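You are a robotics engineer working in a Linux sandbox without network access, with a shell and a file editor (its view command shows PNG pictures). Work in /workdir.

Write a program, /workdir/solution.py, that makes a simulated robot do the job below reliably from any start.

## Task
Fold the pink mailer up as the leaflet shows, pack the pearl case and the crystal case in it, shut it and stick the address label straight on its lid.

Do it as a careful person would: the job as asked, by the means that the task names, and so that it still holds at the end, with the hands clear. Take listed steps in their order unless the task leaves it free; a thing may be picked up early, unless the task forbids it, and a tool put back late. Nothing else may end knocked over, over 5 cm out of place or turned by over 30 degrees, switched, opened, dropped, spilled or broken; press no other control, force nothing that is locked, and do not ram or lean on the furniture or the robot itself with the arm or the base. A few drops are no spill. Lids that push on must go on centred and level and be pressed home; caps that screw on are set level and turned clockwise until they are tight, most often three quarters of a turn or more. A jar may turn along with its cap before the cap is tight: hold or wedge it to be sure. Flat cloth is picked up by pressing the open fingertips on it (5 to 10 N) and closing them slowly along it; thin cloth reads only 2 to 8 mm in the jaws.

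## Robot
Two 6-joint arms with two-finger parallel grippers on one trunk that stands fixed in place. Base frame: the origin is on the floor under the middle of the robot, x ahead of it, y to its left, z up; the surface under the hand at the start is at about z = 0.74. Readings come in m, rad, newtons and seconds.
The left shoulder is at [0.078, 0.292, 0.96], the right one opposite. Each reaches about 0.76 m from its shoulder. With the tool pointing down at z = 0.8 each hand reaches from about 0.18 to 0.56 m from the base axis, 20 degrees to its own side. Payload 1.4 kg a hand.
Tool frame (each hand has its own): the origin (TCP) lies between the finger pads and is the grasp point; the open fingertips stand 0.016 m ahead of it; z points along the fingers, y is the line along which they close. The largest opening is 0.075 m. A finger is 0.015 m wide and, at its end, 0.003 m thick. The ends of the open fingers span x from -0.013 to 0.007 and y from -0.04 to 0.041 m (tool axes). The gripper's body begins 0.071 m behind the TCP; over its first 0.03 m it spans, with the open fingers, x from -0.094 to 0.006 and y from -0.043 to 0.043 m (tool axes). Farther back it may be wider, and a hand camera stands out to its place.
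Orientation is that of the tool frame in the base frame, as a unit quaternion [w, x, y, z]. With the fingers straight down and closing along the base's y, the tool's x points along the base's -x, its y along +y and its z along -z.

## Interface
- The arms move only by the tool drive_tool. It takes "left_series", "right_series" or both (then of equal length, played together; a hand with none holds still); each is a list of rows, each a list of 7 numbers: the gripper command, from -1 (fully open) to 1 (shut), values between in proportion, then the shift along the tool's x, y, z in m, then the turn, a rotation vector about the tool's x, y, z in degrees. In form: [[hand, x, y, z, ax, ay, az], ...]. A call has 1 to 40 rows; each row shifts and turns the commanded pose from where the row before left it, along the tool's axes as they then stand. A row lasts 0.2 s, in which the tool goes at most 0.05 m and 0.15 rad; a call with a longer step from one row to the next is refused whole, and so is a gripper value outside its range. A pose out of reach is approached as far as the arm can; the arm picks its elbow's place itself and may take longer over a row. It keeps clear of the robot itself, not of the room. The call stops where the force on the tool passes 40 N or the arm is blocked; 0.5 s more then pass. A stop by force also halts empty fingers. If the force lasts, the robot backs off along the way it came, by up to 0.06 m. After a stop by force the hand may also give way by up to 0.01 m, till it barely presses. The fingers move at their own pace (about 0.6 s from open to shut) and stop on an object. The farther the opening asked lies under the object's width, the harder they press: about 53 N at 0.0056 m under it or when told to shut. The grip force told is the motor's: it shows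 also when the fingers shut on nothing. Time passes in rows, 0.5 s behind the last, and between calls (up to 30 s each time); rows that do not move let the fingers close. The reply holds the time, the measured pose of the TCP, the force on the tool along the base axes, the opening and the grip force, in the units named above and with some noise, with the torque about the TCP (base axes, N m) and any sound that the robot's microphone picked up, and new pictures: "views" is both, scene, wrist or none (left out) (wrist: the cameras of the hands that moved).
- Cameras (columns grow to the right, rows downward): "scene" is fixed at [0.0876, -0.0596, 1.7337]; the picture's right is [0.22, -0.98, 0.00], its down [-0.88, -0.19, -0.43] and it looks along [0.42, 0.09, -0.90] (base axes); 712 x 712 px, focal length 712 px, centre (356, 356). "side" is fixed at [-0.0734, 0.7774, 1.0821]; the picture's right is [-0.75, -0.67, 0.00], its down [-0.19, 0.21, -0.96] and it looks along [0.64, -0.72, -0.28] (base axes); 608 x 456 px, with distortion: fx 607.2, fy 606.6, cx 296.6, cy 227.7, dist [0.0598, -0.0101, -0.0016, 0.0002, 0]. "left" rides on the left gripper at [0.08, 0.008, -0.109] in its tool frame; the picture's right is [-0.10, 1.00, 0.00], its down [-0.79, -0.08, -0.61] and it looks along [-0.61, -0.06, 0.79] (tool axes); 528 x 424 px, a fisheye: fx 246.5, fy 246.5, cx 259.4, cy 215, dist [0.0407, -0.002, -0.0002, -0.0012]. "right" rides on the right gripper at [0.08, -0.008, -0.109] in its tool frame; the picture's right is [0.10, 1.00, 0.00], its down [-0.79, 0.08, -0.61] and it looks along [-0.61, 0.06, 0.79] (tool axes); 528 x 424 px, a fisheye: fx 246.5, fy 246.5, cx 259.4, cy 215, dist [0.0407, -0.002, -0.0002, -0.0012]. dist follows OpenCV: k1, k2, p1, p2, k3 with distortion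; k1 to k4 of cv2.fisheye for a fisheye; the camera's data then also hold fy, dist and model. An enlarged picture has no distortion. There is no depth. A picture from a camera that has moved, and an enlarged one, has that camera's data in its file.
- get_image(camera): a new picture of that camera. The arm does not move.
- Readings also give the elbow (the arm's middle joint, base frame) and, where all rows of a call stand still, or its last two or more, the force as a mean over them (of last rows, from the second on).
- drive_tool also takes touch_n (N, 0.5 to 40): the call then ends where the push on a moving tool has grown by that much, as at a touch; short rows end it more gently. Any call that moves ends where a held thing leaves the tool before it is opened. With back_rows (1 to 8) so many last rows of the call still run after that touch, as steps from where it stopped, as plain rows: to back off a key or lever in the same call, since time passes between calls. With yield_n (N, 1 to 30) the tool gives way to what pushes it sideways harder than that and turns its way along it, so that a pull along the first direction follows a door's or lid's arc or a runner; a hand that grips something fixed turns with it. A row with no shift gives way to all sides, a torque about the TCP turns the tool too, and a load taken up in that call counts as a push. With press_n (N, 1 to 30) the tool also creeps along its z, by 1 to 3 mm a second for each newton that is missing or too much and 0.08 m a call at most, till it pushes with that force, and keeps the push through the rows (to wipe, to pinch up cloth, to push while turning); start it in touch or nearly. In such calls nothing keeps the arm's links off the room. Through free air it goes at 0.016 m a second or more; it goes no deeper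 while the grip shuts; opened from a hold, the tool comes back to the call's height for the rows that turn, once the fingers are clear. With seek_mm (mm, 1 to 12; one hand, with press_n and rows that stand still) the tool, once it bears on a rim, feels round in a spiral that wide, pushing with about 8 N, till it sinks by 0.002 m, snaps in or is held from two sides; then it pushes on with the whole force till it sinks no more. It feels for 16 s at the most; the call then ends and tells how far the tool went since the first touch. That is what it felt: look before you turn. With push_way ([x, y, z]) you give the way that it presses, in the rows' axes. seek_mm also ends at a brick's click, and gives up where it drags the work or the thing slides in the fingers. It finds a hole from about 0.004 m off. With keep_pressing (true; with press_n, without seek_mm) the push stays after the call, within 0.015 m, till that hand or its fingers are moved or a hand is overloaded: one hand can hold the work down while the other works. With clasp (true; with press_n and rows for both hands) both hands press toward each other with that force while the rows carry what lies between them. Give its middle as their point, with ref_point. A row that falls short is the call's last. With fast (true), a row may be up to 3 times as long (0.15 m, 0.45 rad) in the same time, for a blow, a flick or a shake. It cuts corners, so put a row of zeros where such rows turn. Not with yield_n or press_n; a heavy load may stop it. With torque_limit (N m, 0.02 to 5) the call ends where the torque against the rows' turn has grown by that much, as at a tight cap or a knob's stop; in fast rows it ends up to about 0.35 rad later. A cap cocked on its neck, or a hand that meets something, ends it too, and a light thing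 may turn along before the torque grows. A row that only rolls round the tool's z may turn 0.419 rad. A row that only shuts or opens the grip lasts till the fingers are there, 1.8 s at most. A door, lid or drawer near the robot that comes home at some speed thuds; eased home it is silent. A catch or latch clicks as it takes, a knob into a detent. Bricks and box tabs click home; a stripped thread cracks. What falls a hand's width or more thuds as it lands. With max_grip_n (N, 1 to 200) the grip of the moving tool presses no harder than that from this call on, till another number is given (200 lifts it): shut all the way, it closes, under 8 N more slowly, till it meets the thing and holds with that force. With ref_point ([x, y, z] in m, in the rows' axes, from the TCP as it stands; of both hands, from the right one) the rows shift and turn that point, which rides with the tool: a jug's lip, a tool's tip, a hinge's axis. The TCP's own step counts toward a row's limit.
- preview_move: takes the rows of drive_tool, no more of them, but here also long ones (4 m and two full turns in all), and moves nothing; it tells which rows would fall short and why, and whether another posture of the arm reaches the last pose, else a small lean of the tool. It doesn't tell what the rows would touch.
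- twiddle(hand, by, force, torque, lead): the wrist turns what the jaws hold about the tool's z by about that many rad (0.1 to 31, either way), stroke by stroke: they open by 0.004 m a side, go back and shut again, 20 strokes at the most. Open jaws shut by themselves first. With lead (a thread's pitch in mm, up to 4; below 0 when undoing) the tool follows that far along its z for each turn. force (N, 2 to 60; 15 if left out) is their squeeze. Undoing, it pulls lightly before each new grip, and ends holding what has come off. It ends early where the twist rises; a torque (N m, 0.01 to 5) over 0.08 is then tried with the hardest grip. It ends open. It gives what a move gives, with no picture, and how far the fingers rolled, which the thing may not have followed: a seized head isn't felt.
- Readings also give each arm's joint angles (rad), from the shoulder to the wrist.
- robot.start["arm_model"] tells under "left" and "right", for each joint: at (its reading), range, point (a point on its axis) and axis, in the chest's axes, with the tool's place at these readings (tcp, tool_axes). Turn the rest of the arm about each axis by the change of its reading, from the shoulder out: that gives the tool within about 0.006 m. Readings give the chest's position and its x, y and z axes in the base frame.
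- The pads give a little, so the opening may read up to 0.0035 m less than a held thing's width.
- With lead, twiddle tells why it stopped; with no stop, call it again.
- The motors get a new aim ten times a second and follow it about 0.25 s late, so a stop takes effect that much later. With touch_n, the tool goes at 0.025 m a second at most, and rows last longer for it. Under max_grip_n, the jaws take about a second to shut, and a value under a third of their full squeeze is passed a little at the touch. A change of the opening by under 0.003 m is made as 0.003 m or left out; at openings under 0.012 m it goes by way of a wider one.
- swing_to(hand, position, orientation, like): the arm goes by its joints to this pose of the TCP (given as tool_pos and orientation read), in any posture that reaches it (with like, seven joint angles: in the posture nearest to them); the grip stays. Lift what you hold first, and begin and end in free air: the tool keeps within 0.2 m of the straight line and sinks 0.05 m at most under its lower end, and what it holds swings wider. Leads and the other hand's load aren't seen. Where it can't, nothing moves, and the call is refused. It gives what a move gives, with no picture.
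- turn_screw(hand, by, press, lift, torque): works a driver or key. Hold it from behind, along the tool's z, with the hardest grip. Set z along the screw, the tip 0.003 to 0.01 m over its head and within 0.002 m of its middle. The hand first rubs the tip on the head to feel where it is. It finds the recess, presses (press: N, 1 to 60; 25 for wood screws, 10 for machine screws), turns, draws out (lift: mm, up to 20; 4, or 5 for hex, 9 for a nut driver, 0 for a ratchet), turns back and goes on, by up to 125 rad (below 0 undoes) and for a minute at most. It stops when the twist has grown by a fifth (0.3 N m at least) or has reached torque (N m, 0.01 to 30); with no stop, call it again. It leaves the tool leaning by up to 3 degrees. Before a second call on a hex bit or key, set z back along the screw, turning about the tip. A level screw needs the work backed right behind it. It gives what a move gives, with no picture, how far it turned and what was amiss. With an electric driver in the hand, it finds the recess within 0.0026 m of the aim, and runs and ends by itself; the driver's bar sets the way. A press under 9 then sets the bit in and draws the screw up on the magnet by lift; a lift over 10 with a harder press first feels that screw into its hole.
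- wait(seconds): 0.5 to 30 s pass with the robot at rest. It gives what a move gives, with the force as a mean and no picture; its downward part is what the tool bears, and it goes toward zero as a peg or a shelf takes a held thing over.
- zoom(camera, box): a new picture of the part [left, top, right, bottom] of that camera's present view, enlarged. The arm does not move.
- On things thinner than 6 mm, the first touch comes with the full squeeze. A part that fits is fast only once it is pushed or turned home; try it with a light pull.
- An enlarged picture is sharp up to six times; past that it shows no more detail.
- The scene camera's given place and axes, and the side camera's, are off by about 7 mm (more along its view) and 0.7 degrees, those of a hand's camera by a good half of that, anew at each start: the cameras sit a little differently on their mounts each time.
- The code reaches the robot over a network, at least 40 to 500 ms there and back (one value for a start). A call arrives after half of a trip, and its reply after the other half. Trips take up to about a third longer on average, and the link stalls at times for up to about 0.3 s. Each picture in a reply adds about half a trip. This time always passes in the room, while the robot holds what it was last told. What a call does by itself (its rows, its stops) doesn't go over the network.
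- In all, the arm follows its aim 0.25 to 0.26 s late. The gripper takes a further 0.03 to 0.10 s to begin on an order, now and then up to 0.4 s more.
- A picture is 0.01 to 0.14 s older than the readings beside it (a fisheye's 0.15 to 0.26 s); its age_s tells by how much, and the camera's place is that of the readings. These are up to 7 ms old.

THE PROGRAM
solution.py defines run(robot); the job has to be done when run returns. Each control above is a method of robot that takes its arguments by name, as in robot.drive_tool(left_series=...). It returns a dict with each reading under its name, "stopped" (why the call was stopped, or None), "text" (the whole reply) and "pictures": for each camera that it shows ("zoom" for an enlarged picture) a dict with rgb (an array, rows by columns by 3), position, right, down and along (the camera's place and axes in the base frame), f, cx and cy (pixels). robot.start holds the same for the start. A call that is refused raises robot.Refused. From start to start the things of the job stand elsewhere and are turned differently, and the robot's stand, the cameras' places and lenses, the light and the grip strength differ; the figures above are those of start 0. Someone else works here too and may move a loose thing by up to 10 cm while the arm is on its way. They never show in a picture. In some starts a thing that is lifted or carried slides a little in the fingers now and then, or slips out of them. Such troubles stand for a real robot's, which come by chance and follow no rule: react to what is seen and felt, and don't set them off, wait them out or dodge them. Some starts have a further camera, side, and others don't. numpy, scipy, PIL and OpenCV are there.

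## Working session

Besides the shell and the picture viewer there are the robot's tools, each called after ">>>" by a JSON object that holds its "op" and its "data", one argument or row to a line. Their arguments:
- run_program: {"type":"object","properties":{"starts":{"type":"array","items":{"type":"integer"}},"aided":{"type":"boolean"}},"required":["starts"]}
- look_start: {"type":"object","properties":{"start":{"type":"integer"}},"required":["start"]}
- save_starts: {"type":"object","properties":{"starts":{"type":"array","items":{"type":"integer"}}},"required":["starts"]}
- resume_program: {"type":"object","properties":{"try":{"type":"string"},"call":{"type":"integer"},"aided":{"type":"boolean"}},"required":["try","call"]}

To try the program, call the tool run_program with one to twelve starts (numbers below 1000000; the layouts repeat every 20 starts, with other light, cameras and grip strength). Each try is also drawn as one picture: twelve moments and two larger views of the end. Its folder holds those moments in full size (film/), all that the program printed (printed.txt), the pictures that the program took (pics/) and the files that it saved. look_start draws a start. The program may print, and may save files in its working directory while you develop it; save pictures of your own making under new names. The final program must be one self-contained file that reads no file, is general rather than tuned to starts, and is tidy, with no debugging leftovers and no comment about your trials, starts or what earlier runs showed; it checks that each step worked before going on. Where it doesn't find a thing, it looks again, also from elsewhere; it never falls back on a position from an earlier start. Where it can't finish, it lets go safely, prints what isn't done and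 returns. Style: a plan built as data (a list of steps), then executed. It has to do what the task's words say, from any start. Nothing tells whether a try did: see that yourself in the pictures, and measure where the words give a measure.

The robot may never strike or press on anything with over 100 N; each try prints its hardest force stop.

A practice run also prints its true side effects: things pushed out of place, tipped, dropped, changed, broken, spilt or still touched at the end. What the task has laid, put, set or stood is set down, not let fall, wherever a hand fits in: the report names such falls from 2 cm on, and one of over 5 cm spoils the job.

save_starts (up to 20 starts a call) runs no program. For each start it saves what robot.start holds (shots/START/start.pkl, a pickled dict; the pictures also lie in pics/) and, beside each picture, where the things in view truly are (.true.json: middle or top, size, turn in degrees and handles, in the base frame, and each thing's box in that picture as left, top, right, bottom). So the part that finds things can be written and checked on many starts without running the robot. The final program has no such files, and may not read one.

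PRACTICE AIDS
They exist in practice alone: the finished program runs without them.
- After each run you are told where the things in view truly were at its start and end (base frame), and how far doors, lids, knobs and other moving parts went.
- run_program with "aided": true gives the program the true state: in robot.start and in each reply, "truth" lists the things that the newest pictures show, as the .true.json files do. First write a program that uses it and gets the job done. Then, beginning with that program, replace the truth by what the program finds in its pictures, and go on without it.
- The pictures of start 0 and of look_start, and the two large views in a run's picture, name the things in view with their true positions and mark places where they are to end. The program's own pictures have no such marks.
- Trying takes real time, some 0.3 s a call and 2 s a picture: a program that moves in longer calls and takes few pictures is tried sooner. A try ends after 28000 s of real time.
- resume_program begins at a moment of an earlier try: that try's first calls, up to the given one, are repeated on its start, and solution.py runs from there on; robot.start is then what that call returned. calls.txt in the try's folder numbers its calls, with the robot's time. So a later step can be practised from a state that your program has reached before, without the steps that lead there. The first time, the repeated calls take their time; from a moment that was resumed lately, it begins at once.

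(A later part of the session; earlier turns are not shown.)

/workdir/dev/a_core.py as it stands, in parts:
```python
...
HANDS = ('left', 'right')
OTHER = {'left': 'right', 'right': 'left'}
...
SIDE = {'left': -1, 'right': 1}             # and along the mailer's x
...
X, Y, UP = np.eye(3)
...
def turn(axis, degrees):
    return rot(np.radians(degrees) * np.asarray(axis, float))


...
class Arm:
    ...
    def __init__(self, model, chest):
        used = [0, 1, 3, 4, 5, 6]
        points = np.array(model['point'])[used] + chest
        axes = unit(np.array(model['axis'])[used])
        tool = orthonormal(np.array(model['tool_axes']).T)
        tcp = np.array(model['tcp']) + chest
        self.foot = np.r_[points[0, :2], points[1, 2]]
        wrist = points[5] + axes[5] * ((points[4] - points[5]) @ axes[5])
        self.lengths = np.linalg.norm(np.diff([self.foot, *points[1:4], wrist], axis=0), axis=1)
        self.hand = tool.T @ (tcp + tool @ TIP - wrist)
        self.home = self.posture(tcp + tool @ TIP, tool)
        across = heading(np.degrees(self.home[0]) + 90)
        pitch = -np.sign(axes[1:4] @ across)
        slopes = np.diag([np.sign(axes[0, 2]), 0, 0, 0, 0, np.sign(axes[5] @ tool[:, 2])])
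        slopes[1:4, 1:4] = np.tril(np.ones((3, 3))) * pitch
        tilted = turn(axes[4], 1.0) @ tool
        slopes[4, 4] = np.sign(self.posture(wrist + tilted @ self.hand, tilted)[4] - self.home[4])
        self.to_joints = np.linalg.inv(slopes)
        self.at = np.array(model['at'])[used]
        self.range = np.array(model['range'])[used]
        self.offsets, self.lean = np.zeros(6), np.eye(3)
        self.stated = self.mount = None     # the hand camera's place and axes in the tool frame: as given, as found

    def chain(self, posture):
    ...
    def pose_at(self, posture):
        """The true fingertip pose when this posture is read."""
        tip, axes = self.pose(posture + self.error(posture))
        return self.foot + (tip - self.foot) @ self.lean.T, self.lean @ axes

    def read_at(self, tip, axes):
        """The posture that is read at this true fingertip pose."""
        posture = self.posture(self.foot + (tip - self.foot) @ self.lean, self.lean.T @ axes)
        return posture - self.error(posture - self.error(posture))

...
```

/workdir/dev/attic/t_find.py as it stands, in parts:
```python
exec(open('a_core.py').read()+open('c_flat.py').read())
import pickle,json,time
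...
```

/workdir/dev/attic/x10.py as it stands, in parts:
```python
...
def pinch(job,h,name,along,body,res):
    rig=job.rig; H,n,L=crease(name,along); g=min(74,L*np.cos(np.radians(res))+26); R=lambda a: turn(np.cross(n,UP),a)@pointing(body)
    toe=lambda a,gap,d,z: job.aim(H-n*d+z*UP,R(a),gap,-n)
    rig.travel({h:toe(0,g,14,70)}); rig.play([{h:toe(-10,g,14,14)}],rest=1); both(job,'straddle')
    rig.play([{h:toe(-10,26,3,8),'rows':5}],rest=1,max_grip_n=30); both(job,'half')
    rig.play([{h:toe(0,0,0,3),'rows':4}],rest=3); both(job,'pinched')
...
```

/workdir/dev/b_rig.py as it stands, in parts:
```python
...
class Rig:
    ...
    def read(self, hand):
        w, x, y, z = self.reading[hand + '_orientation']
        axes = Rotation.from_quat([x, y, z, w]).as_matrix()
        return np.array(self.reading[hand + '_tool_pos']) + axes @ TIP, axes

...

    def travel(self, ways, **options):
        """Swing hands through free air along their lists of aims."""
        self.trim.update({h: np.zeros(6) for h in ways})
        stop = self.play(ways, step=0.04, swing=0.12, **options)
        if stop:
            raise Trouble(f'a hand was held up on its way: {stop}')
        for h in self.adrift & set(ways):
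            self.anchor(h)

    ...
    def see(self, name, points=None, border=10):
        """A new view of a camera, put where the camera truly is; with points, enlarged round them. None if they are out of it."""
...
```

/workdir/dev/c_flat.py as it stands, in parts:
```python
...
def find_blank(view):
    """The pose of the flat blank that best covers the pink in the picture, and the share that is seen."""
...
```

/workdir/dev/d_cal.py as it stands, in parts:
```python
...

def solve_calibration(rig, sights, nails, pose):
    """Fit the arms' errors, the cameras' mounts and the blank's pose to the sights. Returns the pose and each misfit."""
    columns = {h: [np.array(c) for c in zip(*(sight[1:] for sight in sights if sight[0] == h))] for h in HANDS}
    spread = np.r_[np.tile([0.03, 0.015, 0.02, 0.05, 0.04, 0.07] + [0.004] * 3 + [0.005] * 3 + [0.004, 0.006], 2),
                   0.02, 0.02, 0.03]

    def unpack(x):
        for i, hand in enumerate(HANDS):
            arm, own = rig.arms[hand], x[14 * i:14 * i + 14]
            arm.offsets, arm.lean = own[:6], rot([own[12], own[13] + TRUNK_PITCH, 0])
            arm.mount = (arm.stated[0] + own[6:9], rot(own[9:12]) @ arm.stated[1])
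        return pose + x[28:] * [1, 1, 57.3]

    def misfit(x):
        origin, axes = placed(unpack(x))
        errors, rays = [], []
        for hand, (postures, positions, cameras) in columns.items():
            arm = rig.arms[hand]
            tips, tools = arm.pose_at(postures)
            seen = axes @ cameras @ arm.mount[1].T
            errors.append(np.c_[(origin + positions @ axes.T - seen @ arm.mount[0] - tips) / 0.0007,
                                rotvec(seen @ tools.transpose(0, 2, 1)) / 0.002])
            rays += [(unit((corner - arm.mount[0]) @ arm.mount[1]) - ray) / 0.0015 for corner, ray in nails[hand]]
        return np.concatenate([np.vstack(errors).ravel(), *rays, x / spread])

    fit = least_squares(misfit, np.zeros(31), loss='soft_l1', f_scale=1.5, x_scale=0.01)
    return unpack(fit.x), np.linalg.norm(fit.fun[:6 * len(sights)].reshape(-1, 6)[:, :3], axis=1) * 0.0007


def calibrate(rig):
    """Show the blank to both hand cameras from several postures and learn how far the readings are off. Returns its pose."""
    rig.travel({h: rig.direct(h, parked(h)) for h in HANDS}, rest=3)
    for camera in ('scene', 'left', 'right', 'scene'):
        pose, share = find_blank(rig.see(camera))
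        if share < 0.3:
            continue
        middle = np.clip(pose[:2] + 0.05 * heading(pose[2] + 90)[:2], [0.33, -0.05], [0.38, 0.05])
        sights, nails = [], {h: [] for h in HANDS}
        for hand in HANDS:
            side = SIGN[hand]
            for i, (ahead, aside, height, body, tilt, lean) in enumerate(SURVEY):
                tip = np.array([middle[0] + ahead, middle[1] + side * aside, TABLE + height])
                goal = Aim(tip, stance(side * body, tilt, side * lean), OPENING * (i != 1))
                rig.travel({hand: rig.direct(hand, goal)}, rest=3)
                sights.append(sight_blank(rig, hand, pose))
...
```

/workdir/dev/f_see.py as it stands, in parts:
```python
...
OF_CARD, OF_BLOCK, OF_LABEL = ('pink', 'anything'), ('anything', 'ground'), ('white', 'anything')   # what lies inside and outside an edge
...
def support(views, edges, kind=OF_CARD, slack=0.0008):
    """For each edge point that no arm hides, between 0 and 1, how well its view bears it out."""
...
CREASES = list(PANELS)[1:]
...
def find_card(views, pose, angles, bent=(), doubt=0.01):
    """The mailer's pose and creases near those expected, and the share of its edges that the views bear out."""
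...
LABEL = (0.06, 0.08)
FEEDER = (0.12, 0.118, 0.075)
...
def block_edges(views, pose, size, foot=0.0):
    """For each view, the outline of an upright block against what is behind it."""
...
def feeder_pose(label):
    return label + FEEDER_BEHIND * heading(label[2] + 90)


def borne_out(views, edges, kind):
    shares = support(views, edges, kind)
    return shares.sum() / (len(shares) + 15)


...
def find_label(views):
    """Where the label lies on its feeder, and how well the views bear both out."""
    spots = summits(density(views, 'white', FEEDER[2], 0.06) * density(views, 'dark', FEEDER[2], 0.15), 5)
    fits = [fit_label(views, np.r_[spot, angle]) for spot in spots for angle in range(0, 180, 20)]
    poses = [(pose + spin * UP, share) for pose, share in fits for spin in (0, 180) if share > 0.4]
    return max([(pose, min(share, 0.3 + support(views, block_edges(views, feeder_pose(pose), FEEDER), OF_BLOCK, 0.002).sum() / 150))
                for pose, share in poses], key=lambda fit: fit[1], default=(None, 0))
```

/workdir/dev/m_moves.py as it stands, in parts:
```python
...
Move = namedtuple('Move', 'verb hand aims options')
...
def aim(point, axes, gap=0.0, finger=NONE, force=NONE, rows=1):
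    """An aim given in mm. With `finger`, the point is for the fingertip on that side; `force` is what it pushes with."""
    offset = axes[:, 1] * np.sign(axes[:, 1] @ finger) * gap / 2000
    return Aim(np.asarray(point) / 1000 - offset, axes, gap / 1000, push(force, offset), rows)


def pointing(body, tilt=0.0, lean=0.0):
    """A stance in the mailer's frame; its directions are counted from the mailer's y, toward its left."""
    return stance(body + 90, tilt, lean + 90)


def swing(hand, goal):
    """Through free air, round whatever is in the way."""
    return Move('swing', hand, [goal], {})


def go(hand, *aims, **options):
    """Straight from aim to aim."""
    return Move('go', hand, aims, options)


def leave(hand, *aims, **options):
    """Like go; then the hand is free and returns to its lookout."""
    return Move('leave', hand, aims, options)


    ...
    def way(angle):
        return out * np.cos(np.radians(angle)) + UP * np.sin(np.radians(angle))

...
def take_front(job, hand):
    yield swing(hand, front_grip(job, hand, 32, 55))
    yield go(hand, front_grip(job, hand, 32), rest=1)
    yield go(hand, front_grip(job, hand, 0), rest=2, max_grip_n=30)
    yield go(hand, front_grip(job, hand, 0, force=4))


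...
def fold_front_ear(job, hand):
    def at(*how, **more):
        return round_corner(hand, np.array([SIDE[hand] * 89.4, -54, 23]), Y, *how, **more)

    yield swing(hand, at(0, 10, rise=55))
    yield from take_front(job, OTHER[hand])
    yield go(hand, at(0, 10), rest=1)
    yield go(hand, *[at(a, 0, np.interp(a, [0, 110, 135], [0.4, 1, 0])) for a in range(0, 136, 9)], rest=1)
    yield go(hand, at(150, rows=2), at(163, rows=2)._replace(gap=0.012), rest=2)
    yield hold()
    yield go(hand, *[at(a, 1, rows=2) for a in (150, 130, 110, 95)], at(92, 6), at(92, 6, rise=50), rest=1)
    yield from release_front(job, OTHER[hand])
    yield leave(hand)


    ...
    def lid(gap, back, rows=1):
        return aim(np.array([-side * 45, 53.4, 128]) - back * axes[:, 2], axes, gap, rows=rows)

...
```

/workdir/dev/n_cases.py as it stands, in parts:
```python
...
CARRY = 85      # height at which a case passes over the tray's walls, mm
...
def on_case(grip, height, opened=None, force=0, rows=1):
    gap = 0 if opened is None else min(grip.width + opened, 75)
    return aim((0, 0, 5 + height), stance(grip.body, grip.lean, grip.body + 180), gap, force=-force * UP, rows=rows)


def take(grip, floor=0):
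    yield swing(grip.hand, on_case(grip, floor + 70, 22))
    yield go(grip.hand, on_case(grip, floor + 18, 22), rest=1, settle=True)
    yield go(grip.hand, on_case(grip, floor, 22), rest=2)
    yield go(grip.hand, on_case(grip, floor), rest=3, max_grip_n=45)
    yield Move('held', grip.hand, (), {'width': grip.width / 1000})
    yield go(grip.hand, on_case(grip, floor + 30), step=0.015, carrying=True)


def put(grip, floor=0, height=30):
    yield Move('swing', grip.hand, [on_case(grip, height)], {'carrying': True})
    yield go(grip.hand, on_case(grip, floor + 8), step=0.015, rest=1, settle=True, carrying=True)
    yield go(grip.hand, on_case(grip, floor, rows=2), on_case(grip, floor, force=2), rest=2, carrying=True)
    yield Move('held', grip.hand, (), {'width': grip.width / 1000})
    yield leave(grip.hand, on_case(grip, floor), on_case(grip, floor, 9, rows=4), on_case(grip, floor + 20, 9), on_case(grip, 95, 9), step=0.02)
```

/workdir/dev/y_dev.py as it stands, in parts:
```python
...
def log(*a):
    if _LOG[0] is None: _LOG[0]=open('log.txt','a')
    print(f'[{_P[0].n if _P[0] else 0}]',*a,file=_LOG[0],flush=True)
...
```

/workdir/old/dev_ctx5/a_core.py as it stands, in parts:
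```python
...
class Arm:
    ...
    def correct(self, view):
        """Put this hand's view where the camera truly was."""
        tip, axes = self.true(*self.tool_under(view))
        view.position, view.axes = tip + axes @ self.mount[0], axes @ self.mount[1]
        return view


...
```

```bash
cd /workdir/dev; cat > ed.py <<'E'
def sub(f,*pairs):
    s=open('/workdir/dev/'+f).read()
    for a,b in zip(pairs[::2],pairs[1::2]):
        assert a in s,(f,a); s=s.replace(a,b)
    open('/workdir/dev/'+f,'w').write(s)
def cut(f,a,b,new):
    """replace from the start of a up to (not including) b; b=None: to the end"""
    s=open('/workdir/dev/'+f).read(); i=s.index(a); j=s.index(b,i+1) if b else len(s); open('/workdir/dev/'+f,'w').write(s[:i]+new+s[j:])
E
python3 - <<'E'
from ed import *
cut('f_see.py',"    poses = [(pose + spin * UP, share)",None,'''    rated = [(pose + spin * UP, share, borne_out(views, block_edges(views, feeder_pose(pose + spin * UP), FEEDER), OF_BLOCK, 0.002))
             for pose, share in fits for spin in (0, 180) if share > 0.4]
    pose, share, feeder = max(rated, key=lambda fit: fit[1] + fit[2], default=(None, 0, 0))
    return pose, min(share, feeder + 0.2)
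''')
sub('f_see.py',"def borne_out(views, edges, kind):\n    shares = support(views, edges, kind)","def borne_out(views, edges, kind, slack=0.0008):\n    shares = support(views, edges, kind, slack)")
# arm shift
sub('a_core.py',"        self.offsets, self.lean = np.zeros(6), np.eye(3)\n","        self.offsets, self.lean = np.zeros(6), np.eye(3)\n        self.shift = np.zeros(3)            # what is left of the error at the place where the hand now works\n",
"return self.foot + (tip - self.foot) @ self.lean.T, self.lean @ axes","return self.foot + self.shift + (tip - self.foot) @ self.lean.T, self.lean @ axes",
"self.foot + (tip - self.foot) @ self.lean, self.lean.T","self.foot + (tip - self.shift - self.foot) @ self.lean, self.lean.T")
sub('b_rig.py',"    def travel(self",'''    def correct(self, hand, error):
        """Take it that the hand is this far from where it was thought to be."""
        self.arms[hand].shift = self.arms[hand].shift + error
        self.aim[hand] = self.aim[hand]._replace(tip=self.aim[hand].tip + error)

    def travel(self''')
# calibration prior
sub('d_cal.py',"def solve_calibration(rig, sights, nails, pose):","def solve_calibration(rig, sights, nails, pose, doubt):",
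"                   0.02, 0.02, 0.03]","                   doubt, doubt, 0.6 * doubt]",
"""        pose, share = find_blank(rig.see(camera))
        if share < 0.3:
            continue
""","""        view = rig.see(camera)
        pose, share = find_blank(view)
        if share < 0.3:
            continue
        pose, _, share = find_card([view], pose, dict.fromkeys(CREASES, 0.0))
        log('blank', camera, pose, share)
""",
"solve_calibration(rig, sights, nails, pose)","solve_calibration(rig, sights, nails, pose, 0.009 if camera == 'scene' and share > 0.5 else 0.06)")
# moves
sub('m_moves.py','''def swing(hand, goal):
    """Through free air, round whatever is in the way."""
    return Move('swing', hand, [goal], {})
''','''def approach(hand, goal):
    """Through free air, round whatever is in the way; from there the hand checks where its work is."""
    return Move('approach', hand, [goal], {})


def swing(hand, goal):
    """Like approach, but blind, and with something in the fingers."""
    return Move('swing', hand, [goal], {'carrying': True})
''',"yield swing(","yield approach(",
"""    yield approach(hand, at(0, 10, rise=55))
    yield from take_front(job, OTHER[hand])
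""","""    yield from take_front(job, OTHER[hand])
    yield approach(hand, at(0, 10, rise=55))
""")
cut('n_cases.py',"def take(grip",None,'''def take(grip, floor=0):
    yield approach(grip.hand, on_case(grip, floor + 70, 22))
    yield go(grip.hand, on_case(grip, floor + 18, 22), rest=1, settle=True)
    yield go(grip.hand, on_case(grip, floor, 22), rest=2)
    yield go(grip.hand, on_case(grip, floor), rest=3, max_grip_n=45)
    yield Move('held', grip.hand, (), {'width': grip.width / 1000})
    yield go(grip.hand, on_case(grip, floor + 20), on_case(grip, CARRY), step=0.02, carrying=True)


def put(grip, floor=0):
    yield swing(grip.hand, on_case(grip, CARRY))
    yield go(grip.hand, on_case(grip, floor + 10), step=0.015, rest=1, settle=True, carrying=True)
    yield go(grip.hand, on_case(grip, floor, rows=2), on_case(grip, floor, force=2), rest=2, carrying=True)
    yield Move('held', grip.hand, (), {'width': grip.width / 1000})
    yield leave(grip.hand, on_case(grip, floor), on_case(grip, floor, 9, rows=4), on_case(grip, floor + 20, 9), on_case(grip, 95, 9), step=0.02)


# ---------------------------------------------------------------- the label

Pinch = namedtuple('Pinch', 'hand side tilt roll')      # the side that the gripper's body is on, and how the hand leans
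PINCHES = [Pinch(hand, side, tilt, roll) for roll in (0, 20, 40, 55, 70) for tilt in (35, 28, 22) for side in (1, -1) for hand in HANDS]
LID_TOP = 54.5
LABEL_AT = (20, 2.5)    # where the leaflet shows the label's middle on the lid, mm


def pinching(pinch, tilt):
    """The hand's axes with the label running out of the fingers along y and downward."""
    return pointing(pinch.side * 90, tilt, 180) @ turn(Y, -pinch.roll)


def peel(pinch):
    """Scoop up the end that overhangs the feeder, and draw the label off."""
    def at(along, height, gap=0, rows=1):
        return aim((0, along - 500 * LABEL[1], 1000 * FEEDER[2] + height), pinching(pinch, pinch.tilt), gap, -Y, rows=rows)

    yield approach(pinch.hand, at(-25, 35, 30))
    yield go(pinch.hand, at(-8, -12, 30), rest=1, settle=True)
    yield go(pinch.hand, at(7.5, -12, 30), step=0.006, rest=1)
    yield go(pinch.hand, *[at(8 + 7 * t, -12 + 14 * t, 30 * (1 - t)) for t in np.linspace(0, 1, 11)], rest=3, max_grip_n=30)
    yield go(pinch.hand, at(19, 15), at(28, 35), at(35, 60), at(35, 90), step=0.005)


def dab(hand, y, height, force=0, rows=1):
    """An aim for a fingertip on the label's middle line on the lid."""
    return aim((LABEL_AT[0], y, LID_TOP + 2.5 + height), pointing(SIDE[hand] * 90, 30, -SIDE[hand] * 90), force=-force * UP, rows=rows)


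def stick(pinch):
    """Lay the label down from its far end on, hold it there with the other hand and slip the fingers out."""
    hand, helper, reach = pinch.hand, OTHER[pinch.hand], 59.5

    def at(angle, gap=0, back=0, height=0, rows=1):
        end = np.array([LABEL_AT[0], LABEL_AT[1] + 33, LID_TOP])
        return aim(end + turn(X, -angle) @ (-reach * Y) - back * Y + height * UP, pinching(pinch, 50), gap, rows=rows)

    yield swing(hand, at(43, height=40))
    yield go(hand, at(43, height=8), rest=1, settle=True)
    yield go(hand, *[at(a) for a in np.linspace(43, 5, 14)], step=0.004, rest=1)
    yield approach(helper, dab(helper, 22, 50))
    yield go(helper, dab(helper, 22, 5), dab(helper, 22, 0, rows=2), dab(helper, 22, 0, 5), rest=1)
    yield go(hand, at(5, 10, rows=3), at(5, 10, 12), at(5, 10, 30), at(5, 10, 45), step=0.005)
    yield leave(hand, at(5, 10, 50, 50))
    yield leave(helper, dab(helper, 22, 0), dab(helper, 22, 50))
''')
E
sed -n '/^def peel/,$p' attic/x_base.py | cut -c1-250
```

```text
def peel(job,T=35):
    rig=job.rig; h='right'; rig.travel({'left':(np.array([0.25,0.5,1.0]),DOWN)}); rig.picture('scene'); t=_P[0].T.get('address label',dict(centre=[.562,-.215,.815],yaw=-54)); c=np.array(t['centre'])+0.0003*UP
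    d=heading(t['yaw']+90); R=stance(t['yaw']+180,T,t['yaw']-90); k=d*np.cos(np.radians(T))+UP*np.sin(np.radians(T))
    def A(u,w,g): return {h:Aim(c+((u-40)*d+w*UP+k*g/2)/1000,R,g/1000)}
    def go(tag,*fr,**kw): rig.play(fr,step=0.005,rest=2,**kw); lab(job,tag); near(job,c)
    rig.travel(A(-25,25,30)); rig.play([A(-8,-12,30)],rest=1); rig.settle(h); go('under',A(7.5,-12,30))
    go('scoop',*[A(8+7*t,-12+14*t,30*(1-t))|{'rows':2} for t in (0.15,0.3,0.45,0.6)]); go('pinch',*[A(8+7*t,-12+14*t,30*(1-t))|{'rows':2} for t in (0.8,1)],max_grip_n=30)
    go('peel',A(19,15,0)); go('peel',A(28,35,0)); go('peel',A(35,60,0)); go('off',A(35,90,0)); v=rig.picture(h); near(job,c+0.06*UP)
def stick(job,T=50):
    rig=job.rig; h='right'; R=pointing(90,T,180); top=54.5; x=20; P=job.at(x,0,55); cheat(job)
    def A(a,g=0,dy=0,dz=0): return {h:job.aim((x,42-59.5*np.cos(np.radians(a))+dy,top+59.5*np.sin(np.radians(a))+dz),R,g,-Y)}
    def go(tag,*fr,**kw): rig.play(fr,step=0.005,rest=2,**kw); lab(job,tag); near(job,P,0.08)
    rig.travel(A(93-T,dz=45)); rig.play([A(93-T,dz=8)],rest=1); rig.settle(h); lab(job,'over')
    go('touch',A(90-T)); go('lay',*[A(a) for a in np.linspace(90-T,5,8)])
    L=lambda y,z,F=0:{'left':job.aim((x,y,top+z),pointing(-90,30,90),0,force=-F*UP)}
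    rig.travel(L(22,60)); rig.play([L(22,6)],rest=1); go('pressed',L(22,0),L(22,0,5))
    go('open',A(5,10)|{'rows':3}); go('out',A(5,10,-12,1),A(5,10,-30,1)); go('away',A(5,10,-45,10),A(5,10,-45,60))
    rig.travel({h:park(h)}); rig.play([L(22,0),L(22,8)])
    D=lambda y,z,F=0:{'left':job.aim((x,y,top+z),pointing(0),36,force=-F*UP)}
    rig.play([D(34,15)])
    for y in (34,18,2,-14,-30): rig.play([D(y,8),D(y,0),D(y,0,6)|{'rows':2},{'rows':2},D(y,0),D(y,8)],step=0.01); lab(job,'dab')
    rig.play([D(-30,70)]); rig.travel({'left':park('left')}); near(job,P,0.08); near(job,P,0.12,'scene'); lab(job,'end'); both(job)
```

```bash
cd /workdir; ls dev; wc -l dev/*.py
```

```text
a_core.py
aims.pkl
attic
b_rig.py
beam.pkl
bld
c_flat.py
clr.py
d_cal.py
dry
dryall
e_card.py
ed.py
f_see.py
g_room.py
lg
looks.py
m_moves.py
mont
n_cases.py
off.py
p_job.py
sm
t1.py
t_bm.py
t_fd.py
t_tr.py
t_v.py
x_exp.py
x_truth.py
y_dev.py
   250 dev/a_core.py
   172 dev/b_rig.py
   123 dev/c_flat.py
    47 dev/clr.py
   130 dev/d_cal.py
    66 dev/e_card.py
     8 dev/ed.py
   354 dev/f_see.py
    75 dev/g_room.py
    35 dev/looks.py
   367 dev/m_moves.py
    84 dev/n_cases.py
    14 dev/off.py
   376 dev/p_job.py
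     6 dev/t1.py
    13 dev/t_bm.py
    12 dev/t_fd.py
    10 dev/t_tr.py
     7 dev/t_v.py
    27 dev/x_exp.py
     1 dev/x_truth.py
    84 dev/y_dev.py
  2261 total
```

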